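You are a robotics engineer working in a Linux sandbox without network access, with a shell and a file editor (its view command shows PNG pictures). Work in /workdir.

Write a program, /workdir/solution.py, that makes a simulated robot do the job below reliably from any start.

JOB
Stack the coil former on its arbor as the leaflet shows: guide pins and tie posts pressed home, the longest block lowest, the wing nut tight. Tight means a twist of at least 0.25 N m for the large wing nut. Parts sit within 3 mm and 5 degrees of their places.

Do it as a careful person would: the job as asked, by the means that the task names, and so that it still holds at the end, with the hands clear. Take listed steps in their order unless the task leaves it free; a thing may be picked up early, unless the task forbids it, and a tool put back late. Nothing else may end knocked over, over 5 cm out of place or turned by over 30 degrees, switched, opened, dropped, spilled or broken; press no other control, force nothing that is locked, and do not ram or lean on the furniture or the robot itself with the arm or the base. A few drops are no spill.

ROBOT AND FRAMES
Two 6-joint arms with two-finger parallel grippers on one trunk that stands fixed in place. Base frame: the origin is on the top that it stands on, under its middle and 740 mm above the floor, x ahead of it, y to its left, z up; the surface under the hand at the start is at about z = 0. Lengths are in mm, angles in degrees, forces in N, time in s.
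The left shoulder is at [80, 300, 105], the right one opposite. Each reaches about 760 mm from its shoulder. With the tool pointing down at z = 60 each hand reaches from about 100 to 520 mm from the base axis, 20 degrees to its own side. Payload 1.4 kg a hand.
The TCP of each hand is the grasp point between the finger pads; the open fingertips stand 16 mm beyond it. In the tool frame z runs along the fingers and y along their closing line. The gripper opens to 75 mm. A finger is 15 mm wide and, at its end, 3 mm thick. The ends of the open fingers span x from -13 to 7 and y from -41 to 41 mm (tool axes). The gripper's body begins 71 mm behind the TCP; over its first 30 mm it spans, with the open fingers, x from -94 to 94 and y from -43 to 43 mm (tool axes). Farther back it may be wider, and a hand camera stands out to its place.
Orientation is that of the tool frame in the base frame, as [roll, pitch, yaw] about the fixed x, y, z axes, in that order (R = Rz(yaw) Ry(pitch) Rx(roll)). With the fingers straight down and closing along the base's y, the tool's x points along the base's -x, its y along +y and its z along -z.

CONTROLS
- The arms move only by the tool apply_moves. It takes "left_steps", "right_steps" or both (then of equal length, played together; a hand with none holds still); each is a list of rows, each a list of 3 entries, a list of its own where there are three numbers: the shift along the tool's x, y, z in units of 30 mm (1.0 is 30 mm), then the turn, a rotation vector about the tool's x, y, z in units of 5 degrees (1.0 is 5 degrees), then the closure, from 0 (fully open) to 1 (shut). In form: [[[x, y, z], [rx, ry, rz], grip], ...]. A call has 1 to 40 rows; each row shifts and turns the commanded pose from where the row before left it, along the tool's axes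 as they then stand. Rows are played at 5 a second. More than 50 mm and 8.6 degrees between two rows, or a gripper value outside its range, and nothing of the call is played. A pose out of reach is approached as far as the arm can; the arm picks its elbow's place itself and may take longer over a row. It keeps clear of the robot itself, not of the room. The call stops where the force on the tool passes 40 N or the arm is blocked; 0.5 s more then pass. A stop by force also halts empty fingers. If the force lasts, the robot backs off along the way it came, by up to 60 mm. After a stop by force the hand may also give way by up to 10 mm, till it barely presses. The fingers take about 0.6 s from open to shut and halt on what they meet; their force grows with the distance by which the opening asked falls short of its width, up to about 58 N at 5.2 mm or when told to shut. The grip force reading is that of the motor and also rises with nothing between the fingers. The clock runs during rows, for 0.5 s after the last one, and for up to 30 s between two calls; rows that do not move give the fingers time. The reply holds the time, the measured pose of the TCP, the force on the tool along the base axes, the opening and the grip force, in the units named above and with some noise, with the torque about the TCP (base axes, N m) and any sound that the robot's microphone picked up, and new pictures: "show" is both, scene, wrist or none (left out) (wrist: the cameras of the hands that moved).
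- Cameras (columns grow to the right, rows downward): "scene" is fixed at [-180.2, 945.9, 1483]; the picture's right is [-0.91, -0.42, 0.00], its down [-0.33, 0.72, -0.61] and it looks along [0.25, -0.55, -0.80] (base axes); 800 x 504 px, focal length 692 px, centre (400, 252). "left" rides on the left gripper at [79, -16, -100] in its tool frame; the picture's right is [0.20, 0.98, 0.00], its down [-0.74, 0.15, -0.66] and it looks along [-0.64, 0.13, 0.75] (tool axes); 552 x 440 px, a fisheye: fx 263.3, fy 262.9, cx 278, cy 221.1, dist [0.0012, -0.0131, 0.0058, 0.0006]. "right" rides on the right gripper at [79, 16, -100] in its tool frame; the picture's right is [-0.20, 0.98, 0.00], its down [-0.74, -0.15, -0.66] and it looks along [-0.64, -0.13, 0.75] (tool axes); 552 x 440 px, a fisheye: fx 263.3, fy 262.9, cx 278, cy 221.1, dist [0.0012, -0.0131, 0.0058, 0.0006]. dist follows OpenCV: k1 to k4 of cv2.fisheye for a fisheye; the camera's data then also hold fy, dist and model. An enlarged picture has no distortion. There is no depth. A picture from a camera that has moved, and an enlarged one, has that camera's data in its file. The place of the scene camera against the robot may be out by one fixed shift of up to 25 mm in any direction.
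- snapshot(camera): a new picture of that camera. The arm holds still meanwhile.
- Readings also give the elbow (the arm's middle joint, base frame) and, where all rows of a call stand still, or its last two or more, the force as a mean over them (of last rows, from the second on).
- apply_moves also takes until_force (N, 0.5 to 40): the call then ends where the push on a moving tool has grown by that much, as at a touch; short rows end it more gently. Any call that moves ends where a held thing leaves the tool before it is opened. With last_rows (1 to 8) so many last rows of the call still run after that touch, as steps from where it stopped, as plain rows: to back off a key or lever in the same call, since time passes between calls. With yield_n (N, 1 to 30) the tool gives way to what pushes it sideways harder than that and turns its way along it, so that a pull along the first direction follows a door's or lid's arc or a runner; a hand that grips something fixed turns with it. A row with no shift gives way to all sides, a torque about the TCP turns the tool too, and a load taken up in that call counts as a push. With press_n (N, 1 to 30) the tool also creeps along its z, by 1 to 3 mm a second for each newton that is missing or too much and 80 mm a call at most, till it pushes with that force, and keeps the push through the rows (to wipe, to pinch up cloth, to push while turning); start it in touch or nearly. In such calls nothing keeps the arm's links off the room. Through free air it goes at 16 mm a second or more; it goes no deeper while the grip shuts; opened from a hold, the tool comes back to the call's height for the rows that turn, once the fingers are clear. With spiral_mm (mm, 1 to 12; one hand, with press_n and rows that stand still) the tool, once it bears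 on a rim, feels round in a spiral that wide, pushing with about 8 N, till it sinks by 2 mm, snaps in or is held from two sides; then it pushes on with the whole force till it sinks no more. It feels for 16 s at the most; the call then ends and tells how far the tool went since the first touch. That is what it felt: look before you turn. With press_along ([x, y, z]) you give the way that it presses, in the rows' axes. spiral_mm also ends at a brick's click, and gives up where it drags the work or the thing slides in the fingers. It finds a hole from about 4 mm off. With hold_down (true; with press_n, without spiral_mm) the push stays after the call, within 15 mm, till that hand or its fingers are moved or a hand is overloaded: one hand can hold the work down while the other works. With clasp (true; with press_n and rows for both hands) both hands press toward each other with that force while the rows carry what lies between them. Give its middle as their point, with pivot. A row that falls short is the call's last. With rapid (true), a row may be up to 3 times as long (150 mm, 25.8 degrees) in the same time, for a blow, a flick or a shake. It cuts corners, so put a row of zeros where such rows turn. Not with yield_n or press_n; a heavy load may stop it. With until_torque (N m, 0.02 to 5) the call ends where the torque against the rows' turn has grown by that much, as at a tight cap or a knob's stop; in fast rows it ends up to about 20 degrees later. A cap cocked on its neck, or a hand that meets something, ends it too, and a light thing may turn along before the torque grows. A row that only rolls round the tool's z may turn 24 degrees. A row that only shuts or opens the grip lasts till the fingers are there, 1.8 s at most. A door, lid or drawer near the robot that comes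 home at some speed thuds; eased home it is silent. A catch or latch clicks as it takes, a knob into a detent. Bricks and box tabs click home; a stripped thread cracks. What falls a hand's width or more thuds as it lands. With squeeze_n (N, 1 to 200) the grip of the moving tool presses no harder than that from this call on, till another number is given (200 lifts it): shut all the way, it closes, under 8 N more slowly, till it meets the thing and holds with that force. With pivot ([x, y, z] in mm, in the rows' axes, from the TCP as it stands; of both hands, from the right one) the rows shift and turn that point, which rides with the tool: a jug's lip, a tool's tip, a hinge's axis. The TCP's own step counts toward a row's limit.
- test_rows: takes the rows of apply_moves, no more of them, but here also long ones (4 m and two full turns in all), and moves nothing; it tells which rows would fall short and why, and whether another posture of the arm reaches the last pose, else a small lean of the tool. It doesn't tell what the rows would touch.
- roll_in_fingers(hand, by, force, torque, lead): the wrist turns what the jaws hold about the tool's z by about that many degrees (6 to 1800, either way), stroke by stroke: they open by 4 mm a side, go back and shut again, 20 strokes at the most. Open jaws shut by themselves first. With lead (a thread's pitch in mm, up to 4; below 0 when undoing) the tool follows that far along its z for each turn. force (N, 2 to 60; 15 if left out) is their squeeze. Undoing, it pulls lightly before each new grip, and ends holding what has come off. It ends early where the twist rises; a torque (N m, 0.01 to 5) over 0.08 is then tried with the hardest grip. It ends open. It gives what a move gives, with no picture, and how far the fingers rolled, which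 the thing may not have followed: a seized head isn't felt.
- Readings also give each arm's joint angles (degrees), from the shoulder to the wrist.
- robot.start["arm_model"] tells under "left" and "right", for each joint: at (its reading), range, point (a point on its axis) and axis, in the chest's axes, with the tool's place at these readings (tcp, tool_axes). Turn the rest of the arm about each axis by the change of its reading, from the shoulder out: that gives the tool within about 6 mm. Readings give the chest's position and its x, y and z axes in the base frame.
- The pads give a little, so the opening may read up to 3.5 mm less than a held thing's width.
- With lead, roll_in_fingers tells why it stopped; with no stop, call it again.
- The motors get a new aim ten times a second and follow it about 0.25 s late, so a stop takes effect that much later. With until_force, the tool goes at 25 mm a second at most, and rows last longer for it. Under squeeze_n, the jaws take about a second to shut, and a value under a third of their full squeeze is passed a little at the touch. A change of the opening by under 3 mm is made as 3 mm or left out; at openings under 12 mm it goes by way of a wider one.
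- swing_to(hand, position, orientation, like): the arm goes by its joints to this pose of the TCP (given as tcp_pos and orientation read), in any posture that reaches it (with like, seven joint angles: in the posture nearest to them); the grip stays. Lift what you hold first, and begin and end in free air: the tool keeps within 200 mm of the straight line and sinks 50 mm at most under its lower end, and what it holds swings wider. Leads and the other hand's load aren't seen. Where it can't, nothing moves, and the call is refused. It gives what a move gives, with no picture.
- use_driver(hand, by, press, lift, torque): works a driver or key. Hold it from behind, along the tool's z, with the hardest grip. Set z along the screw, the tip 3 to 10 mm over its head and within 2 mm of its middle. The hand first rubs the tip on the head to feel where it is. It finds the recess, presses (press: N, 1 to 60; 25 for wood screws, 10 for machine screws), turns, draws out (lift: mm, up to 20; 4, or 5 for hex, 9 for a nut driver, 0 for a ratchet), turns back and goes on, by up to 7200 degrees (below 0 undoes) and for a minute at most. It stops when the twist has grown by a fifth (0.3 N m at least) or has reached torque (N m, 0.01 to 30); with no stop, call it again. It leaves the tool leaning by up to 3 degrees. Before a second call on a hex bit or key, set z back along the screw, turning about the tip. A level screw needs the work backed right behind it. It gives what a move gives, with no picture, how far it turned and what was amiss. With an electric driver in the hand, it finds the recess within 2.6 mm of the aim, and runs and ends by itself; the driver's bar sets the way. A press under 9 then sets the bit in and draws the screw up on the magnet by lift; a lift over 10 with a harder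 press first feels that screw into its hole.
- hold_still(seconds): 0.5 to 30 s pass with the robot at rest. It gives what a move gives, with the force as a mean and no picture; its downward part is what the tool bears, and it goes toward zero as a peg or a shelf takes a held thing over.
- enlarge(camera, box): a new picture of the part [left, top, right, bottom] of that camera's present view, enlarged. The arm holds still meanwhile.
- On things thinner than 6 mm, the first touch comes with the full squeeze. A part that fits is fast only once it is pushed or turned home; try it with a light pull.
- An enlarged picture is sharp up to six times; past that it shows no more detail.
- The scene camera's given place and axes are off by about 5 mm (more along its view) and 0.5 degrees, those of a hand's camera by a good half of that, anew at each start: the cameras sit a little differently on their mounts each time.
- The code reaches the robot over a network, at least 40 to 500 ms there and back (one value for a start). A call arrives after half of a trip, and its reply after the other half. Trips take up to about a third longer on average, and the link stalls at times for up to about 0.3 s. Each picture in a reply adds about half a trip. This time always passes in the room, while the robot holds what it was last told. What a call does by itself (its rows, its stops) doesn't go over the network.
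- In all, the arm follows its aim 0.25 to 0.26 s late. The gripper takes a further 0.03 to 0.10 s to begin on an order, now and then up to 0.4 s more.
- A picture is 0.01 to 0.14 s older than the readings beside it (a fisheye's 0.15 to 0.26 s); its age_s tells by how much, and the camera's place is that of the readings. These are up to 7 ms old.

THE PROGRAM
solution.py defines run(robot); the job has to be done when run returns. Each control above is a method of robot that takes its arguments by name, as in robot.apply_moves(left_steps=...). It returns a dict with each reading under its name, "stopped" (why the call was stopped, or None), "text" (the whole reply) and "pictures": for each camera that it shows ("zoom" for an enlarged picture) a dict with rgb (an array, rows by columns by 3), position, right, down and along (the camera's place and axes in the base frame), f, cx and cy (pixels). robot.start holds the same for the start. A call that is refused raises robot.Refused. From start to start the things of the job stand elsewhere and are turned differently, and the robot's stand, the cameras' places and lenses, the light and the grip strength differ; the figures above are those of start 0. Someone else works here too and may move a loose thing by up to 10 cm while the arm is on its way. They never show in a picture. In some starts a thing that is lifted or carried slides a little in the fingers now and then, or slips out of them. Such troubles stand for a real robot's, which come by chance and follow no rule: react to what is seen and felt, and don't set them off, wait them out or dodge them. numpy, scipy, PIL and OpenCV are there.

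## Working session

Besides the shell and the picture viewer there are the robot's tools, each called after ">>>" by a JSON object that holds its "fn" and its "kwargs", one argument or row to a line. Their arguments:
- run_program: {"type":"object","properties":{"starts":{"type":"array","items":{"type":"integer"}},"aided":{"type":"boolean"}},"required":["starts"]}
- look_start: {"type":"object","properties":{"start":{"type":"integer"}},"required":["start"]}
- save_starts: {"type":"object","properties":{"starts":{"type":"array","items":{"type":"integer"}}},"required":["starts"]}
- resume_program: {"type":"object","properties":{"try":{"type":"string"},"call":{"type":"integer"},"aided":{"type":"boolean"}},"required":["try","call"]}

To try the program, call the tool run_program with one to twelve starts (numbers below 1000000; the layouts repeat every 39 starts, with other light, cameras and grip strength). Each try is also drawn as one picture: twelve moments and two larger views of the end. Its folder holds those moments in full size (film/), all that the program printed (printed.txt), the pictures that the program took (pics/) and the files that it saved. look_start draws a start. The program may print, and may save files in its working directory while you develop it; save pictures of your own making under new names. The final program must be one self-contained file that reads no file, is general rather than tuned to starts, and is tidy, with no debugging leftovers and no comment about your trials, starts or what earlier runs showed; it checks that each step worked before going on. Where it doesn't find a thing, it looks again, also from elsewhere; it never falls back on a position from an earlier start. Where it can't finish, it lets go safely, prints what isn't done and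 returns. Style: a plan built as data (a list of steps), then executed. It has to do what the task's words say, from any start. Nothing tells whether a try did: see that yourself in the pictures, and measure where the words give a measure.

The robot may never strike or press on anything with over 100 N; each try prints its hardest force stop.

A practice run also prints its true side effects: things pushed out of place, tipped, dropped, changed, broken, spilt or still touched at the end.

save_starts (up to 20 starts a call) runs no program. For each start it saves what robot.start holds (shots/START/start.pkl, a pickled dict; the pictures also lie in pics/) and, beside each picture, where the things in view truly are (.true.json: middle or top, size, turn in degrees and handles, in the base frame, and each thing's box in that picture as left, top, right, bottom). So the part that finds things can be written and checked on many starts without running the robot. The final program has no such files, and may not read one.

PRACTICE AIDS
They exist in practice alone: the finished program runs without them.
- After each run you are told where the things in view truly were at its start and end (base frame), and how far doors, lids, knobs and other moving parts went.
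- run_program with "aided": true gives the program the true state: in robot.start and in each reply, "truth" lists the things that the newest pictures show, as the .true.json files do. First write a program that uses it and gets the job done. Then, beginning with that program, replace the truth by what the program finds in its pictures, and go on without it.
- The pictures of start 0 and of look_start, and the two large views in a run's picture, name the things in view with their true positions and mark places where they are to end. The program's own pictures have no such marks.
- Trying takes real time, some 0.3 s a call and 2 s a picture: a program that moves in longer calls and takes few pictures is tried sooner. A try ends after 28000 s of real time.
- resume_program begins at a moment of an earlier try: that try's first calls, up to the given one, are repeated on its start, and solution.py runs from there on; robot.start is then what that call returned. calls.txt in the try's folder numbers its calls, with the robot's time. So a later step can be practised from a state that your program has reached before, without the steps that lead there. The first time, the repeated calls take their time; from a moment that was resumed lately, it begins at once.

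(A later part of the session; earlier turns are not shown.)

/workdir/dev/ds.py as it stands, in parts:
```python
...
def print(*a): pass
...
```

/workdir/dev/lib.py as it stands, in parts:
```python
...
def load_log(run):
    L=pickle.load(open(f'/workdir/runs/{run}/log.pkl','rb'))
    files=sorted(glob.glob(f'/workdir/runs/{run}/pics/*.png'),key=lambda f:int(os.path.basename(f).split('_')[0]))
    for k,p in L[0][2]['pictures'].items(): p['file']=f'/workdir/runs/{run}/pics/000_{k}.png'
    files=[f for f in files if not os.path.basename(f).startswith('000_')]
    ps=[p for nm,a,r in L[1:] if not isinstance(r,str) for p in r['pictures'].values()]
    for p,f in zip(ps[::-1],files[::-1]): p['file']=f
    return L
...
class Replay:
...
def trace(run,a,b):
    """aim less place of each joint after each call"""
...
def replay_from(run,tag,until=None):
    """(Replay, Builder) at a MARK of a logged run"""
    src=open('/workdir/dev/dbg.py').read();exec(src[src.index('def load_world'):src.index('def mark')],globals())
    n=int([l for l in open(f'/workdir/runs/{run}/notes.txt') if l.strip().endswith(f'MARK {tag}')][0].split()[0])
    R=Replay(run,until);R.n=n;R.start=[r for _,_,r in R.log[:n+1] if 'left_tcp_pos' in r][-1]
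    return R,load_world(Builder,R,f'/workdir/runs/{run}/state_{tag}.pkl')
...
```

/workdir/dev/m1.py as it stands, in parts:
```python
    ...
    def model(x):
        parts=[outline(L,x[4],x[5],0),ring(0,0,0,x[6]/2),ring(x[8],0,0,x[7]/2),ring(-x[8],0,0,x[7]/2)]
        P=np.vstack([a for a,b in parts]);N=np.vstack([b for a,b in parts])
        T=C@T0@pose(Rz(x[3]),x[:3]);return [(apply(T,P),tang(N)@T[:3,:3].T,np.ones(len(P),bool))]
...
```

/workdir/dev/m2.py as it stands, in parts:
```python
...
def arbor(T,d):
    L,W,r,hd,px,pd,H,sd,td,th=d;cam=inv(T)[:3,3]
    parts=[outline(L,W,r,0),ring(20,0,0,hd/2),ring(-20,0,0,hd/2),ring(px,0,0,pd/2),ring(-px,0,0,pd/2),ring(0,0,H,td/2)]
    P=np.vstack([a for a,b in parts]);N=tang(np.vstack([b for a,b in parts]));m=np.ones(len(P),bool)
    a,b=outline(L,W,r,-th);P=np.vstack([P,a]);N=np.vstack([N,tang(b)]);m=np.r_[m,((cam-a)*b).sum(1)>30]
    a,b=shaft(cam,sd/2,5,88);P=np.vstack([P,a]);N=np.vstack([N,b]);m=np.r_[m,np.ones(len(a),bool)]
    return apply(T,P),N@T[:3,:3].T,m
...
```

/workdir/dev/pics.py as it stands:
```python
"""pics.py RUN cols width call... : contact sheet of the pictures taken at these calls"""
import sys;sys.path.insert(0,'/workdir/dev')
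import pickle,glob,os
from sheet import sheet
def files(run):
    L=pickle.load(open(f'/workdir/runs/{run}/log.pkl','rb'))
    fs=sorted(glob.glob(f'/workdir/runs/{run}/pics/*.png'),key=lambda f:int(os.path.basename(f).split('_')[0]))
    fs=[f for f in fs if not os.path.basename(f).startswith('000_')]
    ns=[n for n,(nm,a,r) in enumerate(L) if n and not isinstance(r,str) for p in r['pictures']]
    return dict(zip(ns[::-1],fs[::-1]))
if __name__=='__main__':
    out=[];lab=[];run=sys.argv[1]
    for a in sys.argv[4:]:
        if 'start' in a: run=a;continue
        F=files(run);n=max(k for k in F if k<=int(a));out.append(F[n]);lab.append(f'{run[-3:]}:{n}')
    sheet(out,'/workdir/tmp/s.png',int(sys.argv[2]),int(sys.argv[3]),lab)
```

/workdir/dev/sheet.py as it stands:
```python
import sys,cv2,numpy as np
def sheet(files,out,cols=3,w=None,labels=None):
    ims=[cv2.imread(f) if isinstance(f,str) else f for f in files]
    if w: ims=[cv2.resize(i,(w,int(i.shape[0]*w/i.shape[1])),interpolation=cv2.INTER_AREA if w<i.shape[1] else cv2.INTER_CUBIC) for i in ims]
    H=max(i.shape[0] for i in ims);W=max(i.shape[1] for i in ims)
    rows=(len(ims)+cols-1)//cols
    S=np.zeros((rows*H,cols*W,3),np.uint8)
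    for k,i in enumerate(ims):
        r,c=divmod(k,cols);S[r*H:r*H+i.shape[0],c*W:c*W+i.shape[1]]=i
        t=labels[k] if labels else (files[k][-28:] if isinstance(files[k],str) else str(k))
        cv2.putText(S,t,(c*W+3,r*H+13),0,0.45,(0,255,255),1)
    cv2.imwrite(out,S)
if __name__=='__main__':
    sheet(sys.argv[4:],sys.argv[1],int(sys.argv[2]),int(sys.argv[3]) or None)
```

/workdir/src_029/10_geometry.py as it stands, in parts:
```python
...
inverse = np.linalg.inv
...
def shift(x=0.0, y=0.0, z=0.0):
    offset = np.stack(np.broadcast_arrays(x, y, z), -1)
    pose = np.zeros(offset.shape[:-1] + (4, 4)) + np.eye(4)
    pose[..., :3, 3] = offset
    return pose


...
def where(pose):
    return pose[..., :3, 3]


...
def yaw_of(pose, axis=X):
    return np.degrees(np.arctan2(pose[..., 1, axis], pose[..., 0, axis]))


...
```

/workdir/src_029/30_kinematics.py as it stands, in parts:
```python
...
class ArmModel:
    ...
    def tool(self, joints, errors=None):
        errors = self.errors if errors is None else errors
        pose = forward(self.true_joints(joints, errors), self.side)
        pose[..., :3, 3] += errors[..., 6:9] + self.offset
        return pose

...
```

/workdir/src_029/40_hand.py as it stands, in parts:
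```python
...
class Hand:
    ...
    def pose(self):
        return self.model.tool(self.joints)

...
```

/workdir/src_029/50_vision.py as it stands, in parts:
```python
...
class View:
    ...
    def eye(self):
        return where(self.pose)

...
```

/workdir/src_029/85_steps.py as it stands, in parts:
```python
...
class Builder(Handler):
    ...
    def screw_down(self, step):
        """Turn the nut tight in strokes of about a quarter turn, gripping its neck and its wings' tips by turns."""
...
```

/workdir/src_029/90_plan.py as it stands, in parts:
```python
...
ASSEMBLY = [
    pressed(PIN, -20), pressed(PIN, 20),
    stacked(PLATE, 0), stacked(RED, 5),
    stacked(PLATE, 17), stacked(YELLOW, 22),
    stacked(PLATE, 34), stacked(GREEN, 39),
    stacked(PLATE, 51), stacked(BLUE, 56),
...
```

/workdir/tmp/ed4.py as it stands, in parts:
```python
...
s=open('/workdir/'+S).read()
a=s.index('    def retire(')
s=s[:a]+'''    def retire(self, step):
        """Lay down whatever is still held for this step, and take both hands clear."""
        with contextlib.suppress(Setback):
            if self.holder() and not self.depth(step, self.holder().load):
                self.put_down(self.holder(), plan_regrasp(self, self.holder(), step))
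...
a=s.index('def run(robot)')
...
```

```bash
cd /workdir && export OMP_NUM_THREADS=1 && grep -h HEARD runs/029*/notes.txt | cut -d' ' -f3- | sort | uniq -c; python3 dev/pics.py 029_start244 4 380 322 335 380 387 392 397 402 407; python3 - <<'EOF'
import os
os.system('cp /workdir/tmp/s.png /workdir/tmp/s2.png')
exec(open('/workdir/dev/lib.py').read())
trace('029_start244',376,412)
EOF
grep -n "seated" runs/029_start244/notes.txt | sed -n 4,18p
```

```text
     47 HEARD snap
376 l 3 q [ 22.3   6.7  95.9  47.9  52.6 -45.2] lag [-0.   0.5 -0.7  0.2 -0.2  0.3] z 161.9 F [-0.  2.  0.] w 17.5 
377 l 8 q [ 48.8  13.   87.5  56.9 134.7  52.2] lag [-0.2  0.3 -0.   0.8  1.2  1.1] z 166.7 F [-1.  2. -1.] w 66.5 
378 l 9 q [ 22.9   7.1  95.7  46.4  52.5 -44.5] lag [-0.7  1.2 -1.2  1.6 -2.5 -3. ] z 162.8 F [-2.  1.  1.] w 48.3 
379 l 3 q [ 23.    7.3  95.5  46.7  51.9 -45.2] lag [-0.1  0.3 -0.4  0.1  0.1  0.4] z 163.0 F [ 0.  0. -0.] w 48.3 
380 l 8 q [ 48.5  12.8  88.1  55.4 133.8  50.9] lag [ 0.1  0.4 -0.5  2.2  2.1  2.4] z 164.9 F [ 0.  2. -1.] w 66.1 
382 l 9 q [ 22.7   7.1  96.1  46.   51.9 -44.7] lag [-0.6  0.9 -1.3  2.1 -2.  -3.1] z 161.9 F [-2.  0. -0.] w 17.9 
383 l 3 q [ 22.9   7.1  95.9  46.3  51.6 -45.7] lag [-0.2  0.4 -0.5  0.1 -0.1  0.7] z 162.1 F [-2.  2.  0.] w 17.5 
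384 l 8 q [ 48.8  12.5  88.4  55.3 134.2  50.9] lag [-0.3  0.3 -0.4  2.2  1.7  2.4] z 165.6 F [-0.  2. -1.] w 66.1 
385 l 9 q [ 22.7   6.7  96.2  46.4  52.6 -44.2] lag [-0.6  1.3 -1.3  1.5 -2.7 -3.6] z 162.2 F [-1.  1. -1.] w 17.5 
386 l 3 q [ 22.7   6.9  95.9  46.8  52.3 -44.6] lag [-0.   0.3 -0.3  0.1 -0.2  0.1] z 162.3 F [-0.  1.  1.] w 17.5 
387 l 8 q [ 48.9  12.7  88.3  55.6 134.4  51.1] lag [-0.3  0.2 -0.1  1.7  1.5  2.2] z 165.4 F [-1.  2. -1.] w 66.1 
389 l 37 q [ 22.5   7.4  95.5  46.7  53.1 -44.5] lag [ 0.   1.1 -1.1  1.  -3.  -2.8] z 160.9 F [-1.  4.  0.] w 30.8 
390 l 3 q [ 22.5   7.4  95.4  46.8  53.2 -44.4] lag [ 0.   0.5 -0.5  0.4 -0.5 -0.4] z 160.8 F [0. 4. 0.] w 30.8 
391 l 8 q [ 49.1  13.6  87.2  55.7 134.3  51.4] lag [-0.4  0.1 -0.1  2.   1.7  2.2] z 164.9 F [-0.  2. -1.] w 65.7 
393 l 9 q [ 37.3  -3.6 110.3  27.   95.2   1.5] lag [-1.3 -1.6  1.2 -1.1 -1.9 -1.9] z 157.9 F [ 2. -2.  2.] w 65.7 
394 l 21 q [ 23.6   6.9  96.5  45.5  53.  -45.3] lag [-0.9  1.  -1.3  1.9 -2.8 -1.8] z 160.2 F [-2.  2. -0.] w 49.0 
395 l 2 q [ 23.6   6.9  96.4  45.5  53.  -45.4] lag [-0.1  0.5 -0.6  0.4 -0.4 -0.3] z 160.2 F [-0.  2.  1.] w 49.0 
396 l 8 q [ 49.5  13.6  87.   56.4 134.4  52. ] lag [-0.5 -0.3  0.6  1.5  1.7  2. ] z 165.4 F [-0.  3. -1.] w 66.1 
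398 l 4 q [ 48.    8.4  94.3  48.2 130.5  42.3] lag [-1.1 -2.4  2.4 -2.7 -1.6 -2.4] z 163.6 F [ 1. -2. -0.] w 66.1 
399 l 35 q [ 23.4   6.8  96.2  46.4  53.4 -45.1] lag [-0.6  1.2 -1.2  1.  -3.1 -1.9] z 160.7 F [-2.  3.  0.] w 18.6 
400 l 3 q [ 23.3   6.8  96.1  46.6  53.3 -45.2] lag [-0.   0.5 -0.5  0.3 -0.4 -0.3] z 160.7 F [-2.  3.  0.] w 18.6 
401 l 8 q [ 49.3  13.3  87.5  56.2 134.5  51.9] lag [-0.3  0.1 -0.   1.7  1.6  2.1] z 165.2 F [-1.  2. -2.] w 66.5 
403 l 10 q [ 35.1  -3.6 110.1  27.2  87.8  -4.7] lag [-1.2 -1.5  1.1 -1.  -1.7 -1.8] z 159.1 F [ 1. -1.  0.] w 66.5 
404 l 18 q [ 23.7   6.8  96.5  45.1  53.2 -44.5] lag [-0.7  1.  -1.4  2.3 -2.8 -2.3] z 161.2 F [-0.  0. -0.] w 18.6 
405 l 2 q [ 23.8   6.8  96.4  45.3  53.2 -44.5] lag [-0.1  0.5 -0.5  0.3 -0.4 -0.3] z 161.6 F [-1.  2. -0.] w 18.6 
406 l 8 q [ 49.8  13.6  87.   56.8 134.7  52.2] lag [-0.4 -0.   0.1  1.7  1.6  2.1] z 166.0 F [-1.  2. -1.] w 65.4 
408 l 9 q [ 37.7  -3.4 110.2  27.1  95.5   1.7] lag [-1.3 -1.7  1.3 -1.2 -1.8 -1.9] z 157.6 F [ 1. -2. -0.] w 65.4 
409 l 21 q [ 23.8   6.7  96.8  44.9  53.3 -44.5] lag [-0.8  1.  -1.4  2.2 -2.9 -2.3] z 159.9 F [-2.  2. -0.] w 18.6 
410 l 2 q [ 23.8   6.7  96.8  44.9  53.3 -44.4] lag [-0.   0.5 -0.6  0.4 -0.4 -0.4] z 159.9 F [-0.  2.  0.] w 18.6 
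411 l 8 q [ 49.8  13.4  87.5  57.2 135.3  53.4] lag [-0.4  0.  -0.1  1.1  1.   1. ] z 164.0 F [-2.  2. -0.] w 65.7 
120:305 736s   seated 0.74 [ 0.1 -0.3 98.4  0.2  0.2 -9.2]
122:311 755s   seated 0.72 [  0.5  -0.7  98.7  -0.    0.1 -54.1]
126:321 777s   seated 0.59 [  0.   -0.2  98.2   0.    0.1 -75.9]
130:331 799s   seated 0.77 [-0.1  0.2 97.2  1.  -0.2 26.5]
134:341 821s   seated 0.66 [ -0.   -0.   96.1  -0.1  -0.  -71.7]
138:351 843s   seated 0.78 [ 0.1  0.1 94.6  1.3 -0.1 26.7]
142:361 865s   seated 0.65 [ -0.1   0.3  93.7   0.1  -0.1 -55.2]
146:371 888s   seated 0.61 [  0.   -0.2  92.5  -0.3  -0.2 -57.3]
150:381 910s   seated 0.59 [  0.3  -0.5  91.9  -0.1  -0.1 -58.6]
153:388 925s   seated 0.73 [-0.3  0.4 91.8  0.5 -0.1 32.2]
155:392 938s   seated 0.67 [  0.4  -0.6  91.3  -0.1   0.1 -31. ]
157:397 953s   seated 0.42 [ -0.2   0.2  91.3  -1.5   3.2 -80.9]
159:402 970s   seated 0.68 [ 0.4 -0.8 90.   0.7  0.1 51.7]
161:407 982s   seated 0.68 [ 0.2 -0.4 91.   1.   0.4 59. ]
163:412 995s   seated 0.65 [-0.  -0.1 90.9  0.6  0.1 61.4]
```

View /workdir/tmp/s2.png

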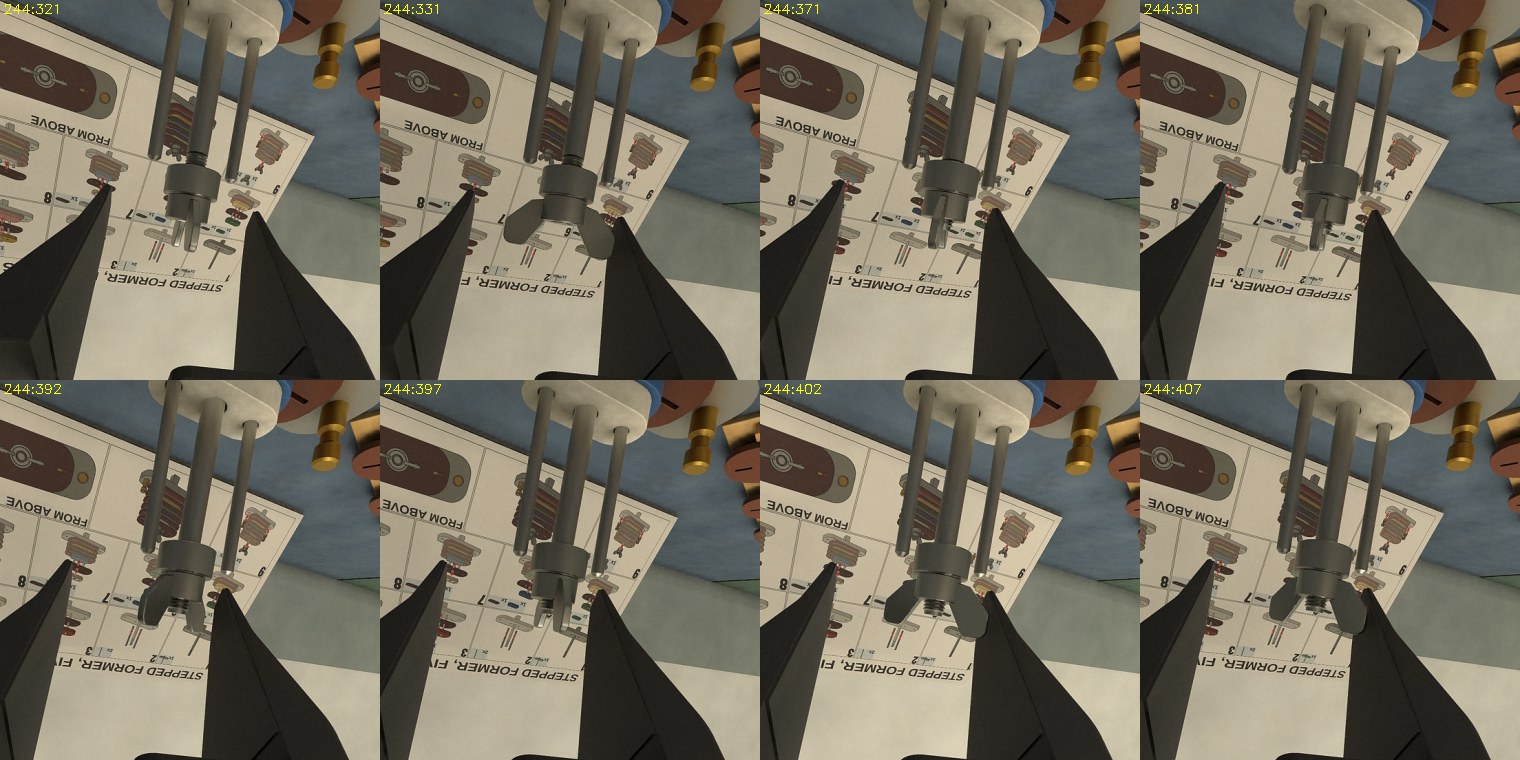

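```bash
cd /workdir && export OMP_NUM_THREADS=1 && cat > tmp/x1.py <<'EOF'
exec(open('/workdir/dev/lib.py').read())
_sw=swing
def off(h,T): 
    A=W.arbor.pose@shift(z=115);return where(inverse(T)@A).round(1)
def swing(h,*a,**k):
    try: _sw(h,*a,**k)
    finally: print(R.n,'swing',np.round(a[2]),'axis in tool',off(h,h.pose),'at aim',off(h,h.model.tool(h.aim)),'offset',h.model.offset.round(1),'w',h.opening,'F',h.force.round())
for run in sys.argv[1:]:
    R,W=replay_from(run,16);R.until=R.n+int(os.environ.get('N',40))
    for h in W.hands: h.anchored=True
    try: W.screw_down(ASSEMBLY[-1])
    except Replay.End as e: print(e)
EOF
python3 tmp/x1.py 029_start244 029_start248
```

```text
310 swing [48. 97.] axis in tool [ 7.   5.3 13.2] at aim [ 5.5  2.7 14. ] offset [-0.4 -2.2 -0. ] w 66.1 F [-2.  2. -1.]
312 swing [97.  0.] axis in tool [ 7.6 -2.4  9.9] at aim [ 6.7 -1.6 13.2] offset [ 2.4 -3.4 -0.5] w 17.5 F [ 0. -1.  0.]
314 swing [ 0. 97.] axis in tool [ 6.   6.7 13.3] at aim [ 5.4  2.7 13.8] offset [ 2.4 -3.4 -0.5] w 66.1 F [-1.  3. -2.]
315 swing [97.  0.] axis in tool [ 2.8 -2.6 16. ] at aim [ 6.4 -1.6 12.9] offset [ 2.4 -3.4 -0.5] w 17.5 F [-2.  1.  1.]
317 swing [ 0. 97.] axis in tool [ 5.8  6.1 14.3] at aim [ 5.1  2.7 13.6] offset [ 2.4 -3.4 -0.5] w 66.1 F [-1.  2.  0.]
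318 swing [97.  0.] axis in tool [ 4.6 -1.8 13.8] at aim [ 6.1 -1.6 12.6] offset [ 2.4 -3.4 -0.5] w 49.0 F [-1.  1.  1.]
320 swing [ 0. 97.] axis in tool [ 4.6  2.6 12.4] at aim [ 4.7  2.7 13.3] offset [ 2.4 -3.4 -0.5] w 66.1 F [-1.  2. -2.]
322 swing [93.  0.] axis in tool [ 5.3 -0.5 12.5] at aim [ 5.9 -1.6 12.5] offset [ 0.2 -3.7 -0.4] w 18.6 F [-2.  0. -1.]
324 swing [ 0. 97.] axis in tool [ 5.9  6.  13.3] at aim [ 4.6  2.7 13.2] offset [ 0.2 -3.7 -0.4] w 66.1 F [-1.  2. -1.]
325 swing [97.  0.] axis in tool [ 5.8 -0.1 11.1] at aim [ 5.6 -1.6 12.3] offset [ 0.2 -3.7 -0.4] w 49.0 F [-2.  0. -0.]
327 swing [ 0. 97.] axis in tool [ 5.5  6.2 12.4] at aim [ 4.3  2.7 13. ] offset [ 0.2 -3.7 -0.4] w 66.1 F [-1.  2. -2.]
328 swing [97.  0.] axis in tool [ 6.7 -0.3 10.6] at aim [ 5.3 -1.6 12. ] offset [ 0.2 -3.7 -0.4] w 18.6 F [-2. -1. -1.]
330 swing [ 0. 97.] axis in tool [ 6.   6.8 12.8] at aim [ 4.   2.7 12.7] offset [ 0.2 -3.7 -0.4] w 66.5 F [-0.  1. -1.]
332 swing [97.  0.] axis in tool [ 5.9  0.5 10.9] at aim [ 5.2 -1.6 11.9] offset [-0.3 -4.2 -0.2] w 49.0 F [-1.  0. -0.]
334 swing [ 0. 97.] axis in tool [ 4.8  7.  12.1] at aim [ 3.9  2.7 12.6] offset [-0.3 -4.2 -0.2] w 65.7 F [-2.  2. -1.]
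335 swing [97.  0.] axis in tool [6.2 0.3 9.5] at aim [ 4.9 -1.6 11.7] offset [-0.3 -4.2 -0.2] w 18.6 F [-2. -0.  0.]
337 swing [ 0. 97.] axis in tool [ 4.5  6.1 12.2] at aim [ 3.6  2.7 12.4] offset [-0.3 -4.2 -0.2] w 65.7 F [-2.  2. -1.]
338 swing [97.  0.] axis in tool [5.4 0.5 9.9] at aim [ 4.6 -1.6 11.4] offset [-0.3 -4.2 -0.2] w 49.0 F [-2.  0.  0.]
340 swing [ 0. 97.] axis in tool [ 3.2  8.4 12.5] at aim [ 3.3  2.7 12.1] offset [-0.3 -4.2 -0.2] w 66.1 F [-1.  2. -2.]
342 swing [97.  0.] axis in tool [5.6 0.2 8.4] at aim [ 4.4 -1.6 11.3] offset [ 0.1 -5.6 -0.1] w 18.6 F [-1. -1. -0.]
344 swing [ 0. 97.] axis in tool [ 4.1  8.3 11.8] at aim [ 3.2  2.7 12. ] offset [ 0.1 -5.6 -0.1] w 65.7 F [-1.  1. -1.]
345 swing [97.  0.] axis in tool [5.6 0.3 7.9] at aim [ 4.1 -1.6 11.1] offset [ 0.1 -5.6 -0.1] w 49.0 F [-2. -0. -0.]
end of log
call 283: swing_to but log has enlarge
```

```bash
cd /workdir && export OMP_NUM_THREADS=1 && tail -24 runs/029_start248/notes.txt | cut -c1-120; python3 - <<'EOF'
exec(open('/workdir/dev/lib.py').read())
trace('029_start248',372,399)
L=load_log('029_start267');print([ (n,r['stopped']) for n,(a,b,r) in enumerate(L) if not isinstance(r,str) and r.get('stopped')])
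L=load_log('029_start268');print([ (n,r['stopped']) for n,(a,b,r) in enumerate(L) if not isinstance(r,str) and r.get('stopped')])
trace('029_start267',320,326);trace('029_start268',311,318)
EOF
```

```text
365 850s   torque [0.07 0.07 0.06] yaw 10.6 w 49.1 F [-2. -0.  0.]
368 854s   seated 0.65 [ -0.2   0.3  90.6   0.5   0.3 -80.8]
369 866s   torque [ 0.03 -0.02  0.05] yaw 9.5 w 18.5 F [-3. -2. -0.]
372 870s   seated 0.72 [-0.2  0.2 90.2  0.7  0.   1. ]
374 880s   torque [0.04 0.26 0.08] yaw 10.6 w 49.1 F [-1. -1.  0.]
377 884s   seated 0.63 [ -0.1   0.3  89.8   0.4   0.  -79.7]
378 890s STOPPED stopped in row 11 (left hand): the torque grew by the amount asked; the commanded pose is 
380 892s   torque [ 0.25 -0.06  0.05] yaw 82.5 w 18.5 F [ 0. -0. -1.]
381 893s   torque [ 0.05 -0.07  0.25] yaw 80.7 w 18.5 F [ 1. -2.  0.]
382 894s   torque [0.19 0.04 0.26] yaw 77.7 w 18.5 F [ 1. -2.  1.]
383 896s   torque [ 0.11 -0.05  0.34] yaw 75.2 w 18.5 F [ 2. -4.  1.]
384 897s   torque [0.13 0.05 0.37] yaw 72.5 w 18.5 F [ 2. -3.  0.]
385 898s   torque [0.11 0.03 0.33] yaw 69.6 w 18.5 F [ 2. -2.  0.]
386 900s   torque [0.14 0.   0.4 ] yaw 66.2 w 18.5 F [ 2. -3.  0.]
387 901s   torque [0.13 0.   0.34] yaw 63.0 w 18.7 F [ 3. -3.  0.]
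388 903s   torque [ 0.07 -0.03  0.31] yaw 59.8 w 18.7 F [ 1. -2. -0.]
389 904s   torque [ 0.05 -0.05  0.24] yaw 56.9 w 18.7 F [ 1. -3.  1.]
390 905s   torque [ 0.03 -0.03  0.15] yaw 53.3 w 18.5 F [ 1. -1.  2.]
393 909s   seated 0.73 [-0.5  0.8 89.9  0.7  0.1 60.4]
395 917s STOPPED stopped in row 13 (left hand): the torque grew by the amount asked; the commanded pose is 
397 919s   torque [ 0.07 -0.08  0.01] yaw 35.9 w 17.5 F [-1. -0.  1.]
398 920s   torque [ 0.17 -0.02  0.51] yaw 35.1 w 17.7 F [ 2. -4.  0.]
399 921s   torque [ 0.4  -0.37  1.01] yaw 33.4 w 17.9 F [-4. -3. -0.]
401 926s The coil former is stacked and its nut is tight.
373 l 5 q [ 43.6   8.9  87.3  53.8 115.7  35.4] lag [ 0.2 -0.9  0.1 -0.3 -0.5 -0.5] z 178.1 F [ 1. -2.  1.] w 66.5 
374 l 33 q [ 30.5  10.9  85.3  56.1  65.7 -46.7] lag [-0.2  1.5 -2.4  2.4 -0.2 -1.5] z 172.5 F [-1. -1.  0.] w 49.1 
375 l 2 q [ 30.4  10.8  85.5  56.   65.6 -46.8] lag [-0.1  0.7 -0.8  0.5 -0.1 -0.2] z 172.6 F [ 1. -1.  1.] w 49.1 
376 l 8 q [ 45.9  14.7  79.7  63.  122.3  51.5] lag [ 0.7  1.5 -2.1  2.7  1.6  3.2] z 176.4 F [-0.  2. -1.] w 66.1 
378 l 37 q [ 42.9   7.   90.4  49.  111.5  26.6] lag [-12.6   5.4  -7.5   9.5 -46.  -74.7] z 177.1 F [ 0. -0.  0.] w 18.5 stopped in row 11 (left hand): the torqu
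379 l 0 q [ 42.9   7.   90.4  48.9 111.5  26.5] lag [-0.   0.  -0.1  0.1  0.1  0.1] z 177.0 F [ 0. -0. -1.] w 18.5 
380 r 0 q [  0.5 -35.  105.   75.3  90.5   0.2] lag [-0.3 -0.  -0.1  0.1 -0.1 -0.2] z 239.2 F [-1.  0. -1.] w 75.0 
381 l 3 q [ 42.5   6.9  90.5  48.6 110.2  24.5] lag [-0.2 -1.4 -0.1  1.1 -1.2 -1.7] z 177.5 F [ 1. -2.  0.] w 18.5 
382 l 3 q [ 42.1   6.   91.7  47.  108.5  21.5] lag [-0.3 -1.2  0.3  0.1 -1.3 -1.8] z 177.5 F [ 1. -2.  1.] w 18.5 
383 l 3 q [ 41.6   5.7  92.1  46.4 106.9  18.9] lag [-0.4 -1.4  0.6  0.7 -1.6 -2.2] z 177.4 F [ 2. -4.  1.] w 18.5 
384 l 3 q [ 41.2   5.3  92.8  45.5 105.3  16.2] lag [-0.5 -1.4  0.5 -0.1 -1.9 -2.6] z 177.5 F [ 2. -3.  0.] w 18.5 
385 l 3 q [ 40.7   5.1  93.   45.1 103.4  13.3] lag [-0.5 -1.5  0.8  0.3 -1.9 -2.6] z 177.4 F [ 2. -2.  0.] w 18.5 
386 l 3 q [ 40.    4.6  93.6  44.3 101.    9.9] lag [-0.4 -1.4  0.6 -0.2 -1.6 -2.3] z 177.2 F [ 2. -3.  0.] w 18.5 
387 l 3 q [39.5  4.3 94.  44.  98.9  6.8] lag [-0.4 -1.3  0.6  1.3 -1.4 -2.1] z 177.0 F [ 3. -3.  0.] w 18.7 
388 l 3 q [38.8  4.3 94.  43.9 96.6  3.7] lag [-0.4 -1.4  0.6  1.1 -1.2 -2. ] z 177.0 F [ 1. -2. -0.] w 18.7 
389 l 3 q [38.3  4.2 94.  44.  94.7  0.8] lag [-0.5 -1.5  0.9  0.9 -1.4 -2. ] z 176.8 F [ 1. -3.  1.] w 18.7 
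390 l 3 q [37.7  4.2 94.  43.9 92.4 -2.6] lag [-0.4 -1.4  0.8  0.9 -1.1 -1.5] z 176.7 F [ 1. -1.  2.] w 18.5 
391 l 2 q [37.8  4.2 94.1 43.9 92.4 -2.7] lag [-0.1 -0.7  0.4  0.5 -0.5 -0.2] z 176.5 F [ 1. -0.  1.] w 18.5 
392 l 6 q [ 46.1  15.7  78.2  63.8 122.4  52. ] lag [ 0.5  0.7 -0.8  1.9  1.5  2.8] z 177.0 F [-2.  2. -1.] w 66.3 
394 l 9 q [38.9  4.2 94.  44.2 97.2  4.3] lag [-0.3 -1.3  0.8 -0.8 -0.8 -1. ] z 176.9 F [ 1. -2.  2.] w 66.3 
395 l 22 q [ 34.5   5.8  91.9  46.7  80.4 -19.6] lag [ -4.3   6.7  -8.9  11.7 -14.9 -28.7] z 175.1 F [ 1. -1.  0.] w 17.5 stopped in row 13 (left hand): the torqu
396 l 0 q [ 34.5   5.8  91.9  46.8  80.4 -19.7] lag [ 0.  -0.   0.  -0.   0.1  0.1] z 175.1 F [-1. -0.  1.] w 17.5 
397 r 0 q [  0.4 -35.1 105.   75.3  90.3   0.1] lag [ 0.1  0.  -0.  -0.   0.2  0.1] z 239.2 F [ 0.  1. -0.] w 75.0 
398 l 3 q [ 34.2   5.7  91.9  46.8  79.9 -20.5] lag [-0.7 -1.4  0.9  0.9 -1.8 -3.3] z 175.6 F [ 2. -4.  0.] w 17.7 
399 l 3 q [ 33.7   6.2  91.5  47.3  78.4 -22.3] lag [-0.7  1.  -1.3  1.4 -2.2 -4.5] z 174.6 F [-4. -3. -0.] w 17.9 
[(324, 'stopped in row 3 (left hand): the held thing left the tool; the commanded pose is now the measured one'), (333, 'stopped in row 6 (left hand): the held thing left the tool; the commanded pose is now the measured one'), (385, 'stopped in row 20 (left hand): the torque grew by the amount asked; the commanded pose is now the measured one'), (396, 'stopped in row 14 (left hand): the torque grew by the amount asked; the commanded pose is now the measured one')]
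[(316, 'stopped in row 1 (right hand): the held thing left the tool; the commanded pose is now the measured one'), (330, 'stopped in row 9 (right hand): the held thing left the tool; the commanded pose is now the measured one'), (362, 'stopped in row 4 (right hand): the torque grew by the amount asked; the commanded pose is now the measured one')]
320 l 9 q [ 24.8   3.7  98.3  43.   58.  -32.6] lag [-0.7  0.5 -1.7  3.4 -1.3 -2.9] z 168.9 F [ 0. -3. -2.] w 18.5 
321 l 3 q [ 24.8   3.9  98.   43.4  57.4 -33.8] lag [-0.1  0.3 -0.5  0.2  0.2  0.8] z 169.3 F [-1.  0. -1.] w 18.5 
322 l 8 q [ 46.7  16.2  80.3  67.5 129.7  65.8] lag [ 0.2  1.  -1.4  3.1  1.4  3.1] z 167.1 F [-1.  2. -1.] w 66.2 
323 l 9 q [ 24.6   3.6  98.2  43.5  57.6 -32.3] lag [-0.5  0.6 -1.6  2.9 -0.9 -3.2] z 169.7 F [-1. -1. -0.] w 48.0 
324 l 3 q [ 24.6   3.8  97.8  44.5  57.7 -32.9] lag [-0.1  0.3 -0.3 -0.4 -0.5  0.3] z 169.2 F [-2.  0.  1.] w 17.8 stopped in row 3 (left hand): the held t
325 l 0 q [ 24.5   3.8  97.8  44.4  57.8 -32.9] lag [ 0.   0.  -0.   0.  -0.1 -0. ] z 169.3 F [-2. -0.  1.] w 17.8 
326 r 0 q [  0.4 -35.5 105.8  74.7  90.6   0.6] lag [-0.1 -0.   0.   0.   0.   0. ] z 237.8 F [-0. -1.  1.] w 75.0 
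311 r 8 q [ 27.1  19.2  76.5  64.4  48.1 -62.3] lag [-0.6  1.3 -1.5  3.2 -2.1 -3.4] z 172.9 F [-2. -1. -0.] w 66.3 
312 r 9 q [ 48.1   9.1  91.3  45.6 120.6  34.4] lag [ 0.4  0.7 -1.1  1.9  0.6  2.4] z 170.0 F [ 2. -0.  1.] w 18.6 
313 r 2 q [ 48.3   9.3  91.1  46.1 121.2  35.7] lag [ 0.   0.4 -0.2 -0.2 -0.2 -0.8] z 170.0 F [ 1. -0. -0.] w 18.3 
314 r 8 q [ 27.1  18.8  77.   64.1  48.1 -62.3] lag [-0.5  1.7 -2.   3.4 -2.1 -3.5] z 172.8 F [-3.  0. -2.] w 66.3 
315 r 9 q [ 48.4   9.2  91.1  46.2 120.8  34.9] lag [ 0.1  0.6 -0.8  1.2  0.4  1.9] z 169.7 F [ 2. -3.  0.] w 47.1 
316 r 2 q [ 48.8   9.2  90.7  48.  121.4  36.9] lag [-0.3  0.5 -0.  -1.5 -0.1 -1.6] z 169.4 F [-1.  0.  0.] w 17.7 stopped in row 1 (right hand): the held 
317 r 0 q [ 48.7   9.2  90.7  48.  121.4  36.9] lag [ 0.  0. -0.  0.  0.  0.] z 169.4 F [-0. -1.  1.] w 17.7 
318 l 0 q [ -0.7 -35.6 104.9  75.1  89.5  -0.6] lag [-0.1  0.  -0.  -0.   0.1 -0. ] z 241.5 F [-0.  1.  0.] w 36.6 
```

```bash
cd /workdir && export OMP_NUM_THREADS=1 && cat > tmp/x2.py <<'EOF'
exec(open('/workdir/dev/lib.py').read())
for st in (237,241,246,248,251,258,267,268,270,271):
    run=f'029_start{st}';L=load_log(run);N={int(l.split()[0]):l for l in open(f'runs/{run}/notes.txt') if 'seated' in l}
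    ks=sorted(N)[-3:];s=f'{st}: '
    for n in range(ks[0]-1,len(L)):
        nm,k,r=L[n]
        if n in N: s+=f"\n   <{(float(N[n].strip(' ]'+chr(10)).split()[-1])+90)%180:.0f}> "
        elif nm=='apply_moves':
            h='left' if 'left_steps' in k else 'right'
            P=np.eye(4);P[:3,:3]=Rotation.from_euler('xyz',r[h+'_orientation'],degrees=True).as_matrix()
            c=k[h+'_steps'][-1][2]
            s+=f"{yaw_of(P,Y):.0f}"+(f":{100*r[h+'_torque'][2]:.0f}/{r[h+'_grip_width']:.1f}/{r[h+'_grasp_force']:.0f}" if c==1 else 'o')+('!' if r['stopped'] else '')+' '
    print(s)
EOF
python3 tmp/x2.py
```

```text
237: 177o 
   <156> 158o 82:2/49.3/50 176o 
   <81> 83:22/18.5/50 80:30/18.5/50 77:32/18.5/51 75:34/18.5/50 72:40/18.5/50 68:42/18.5/50 66:44/18.5/51 66:13/18.5/51 176o 
   <150> 152o 151:17/48.4/50! 151:67/48.4/50 151:18/48.4/50 151o 89o 
241: 176o 
   <171> 81:5/48.7/55 80:9/48.7/54 176o 
   <74> 165o 82:25/18.6/54 79:23/18.6/54 75:15/18.3/54 176o 
   <174> 174:-18/49.0/54! 173:35/49.0/54 170:35/49.0/54 167:37/49.0/54 165:66/49.0/54 165:26/49.0/54 165o 90o 
246: 106o 
   <108> 11:16/49.1/58 11:13/49.1/58 104o 
   <12> 97:-13/18.7/57! 96:40/18.7/58 93:37/18.7/58 90:37/18.7/58 87:38/18.7/58 84:33/18.7/58 81:27/18.7/58 77:22/18.3/58 74:13/18.3/58 74:-1/18.3/58 105o 
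   <175> 85o 60:-6/17.6/58! 59:66/17.6/58 59:34/17.6/59 59o 90o 
248: 102o 
   <91> 89o 8:8/49.1/51 8:4/49.1/53 102o 
   <10> 81:6/18.5/52! 79:25/18.5/52 76:26/18.5/52 73:34/18.5/52 71:37/18.5/52 68:33/18.5/52 65:40/18.5/52 61:34/18.7/52 58:31/18.7/51 55:24/18.7/52 52:15/18.5/52 52:9/18.5/52 103o 
   <150> 59o 34:-2/17.5/52! 33:51/17.7/52 32:101/17.9/52 32:46/17.9/51 32o 90o 
251: 105o 
   <93> 94o 11:4/49.0/55 10:3/49.0/55 105o 
   <11> 61:-13/18.5/55! 59:33/18.5/55 56:37/18.5/56 53:39/18.5/55 51:40/18.5/55 48:38/18.5/55 45:34/18.5/55 41:25/18.5/55 38:22/18.5/55 34:18/18.5/55 34:7/18.5/55 105o 
   <133> 43o 20:14/17.5/55! 19:100/17.5/55 19:65/17.5/55 19o 91o 
258: 126o 
   <17> 109o 32:5/18.7/58 31:-6/18.7/58 126o 32:7/48.2/58 31:0/48.2/58 126o 31:6/17.6/58 31:9/17.6/58 126o 
   <99> 101o 32:6/49.1/58 31:-6/49.1/58 126o 32:6/18.5/58 30:-6/18.5/58 126o 33:8/31.0/57 31:-5/31.0/57 126o 
   <2> 93o 46:-13/17.4/58! 45:32/17.4/58 43:49/17.4/58 41:75/17.6/58 41:20/17.6/59 41o 90o 89o 90o 
267: 115o 
   <104> 105o 20:7/49.2/50 20:5/49.2/50 116o 
   <21> 72:-13/18.5/49! 71:36/18.5/50 68:32/18.8/50 64:26/18.8/50 61:17/18.8/50 61:11/18.8/50 115o 
   <156> 66o 38:-17/17.5/50! 36:38/17.5/50 34:45/17.5/50 33:105/17.8/50 33:50/17.8/50 33o 90o 
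268: -173o 
   <4> 92:6/49.2/50 -173o 
   <85> 178o 93:7/18.3/50 -173o 
   <14> -175:3/49.2/50! -177:34/49.2/50 180:38/49.2/50 177:35/49.2/50 174:64/48.9/50 175:55/48.9/50 175o 90o 
270: 173o 
   <169> 79:7/48.7/50 78:-6/48.7/50 173o 79:9/17.6/50 78:-1/17.6/50 173o 80:11/2.2/50 79:8/2.2/50 173o 
   <173> 80:7/49.0/50 79:-9/49.0/50 174o 117:-24/18.8/50! 118:18/18.5/50 116:33/18.5/50 113:40/18.8/50 110:34/18.8/50 106:26/18.8/50 103:24/18.5/50 100:16/18.5/50 100:6/18.5/50 173o 
   <23> 111o 84:-10/17.6/50! 84:46/17.6/50 82:63/17.9/50 82:29/17.9/50 81o 90o 
271: -173o 
   <5> 91:6/49.0/50 -173o 
   <101> 103:2/17.5/50! 101:34/17.5/50 97:38/17.5/50 95:35/17.5/50 92:50/17.5/50 89:47/18.0/50 86:44/18.2/50 83:36/18.5/50 80:36/18.5/50 77:34/18.8/50 74:26/18.8/50 73:12/18.8/50 -173o 
   <166> 167o 165:12/49.0/50! 165:97/49.0/50 165:50/49.0/50 165o 90o 
```

```bash
cd /workdir && ls && wc -l src/*
```

```text
__pycache__
dev
pics
runs
shots
solution.py
src
src_021
src_023
src_024
src_027
src_029
start0
tmp
   103 src/10_geometry.py
   117 src/20_shapes.py
   127 src/30_kinematics.py
   190 src/40_hand.py
   259 src/50_vision.py
   130 src/55_things.py
   145 src/60_space.py
   105 src/65_search.py
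   261 src/70_world.py
   155 src/75_grasps.py
   279 src/80_handling.py
   277 src/85_steps.py
    58 src/90_plan.py
  2206 total
```

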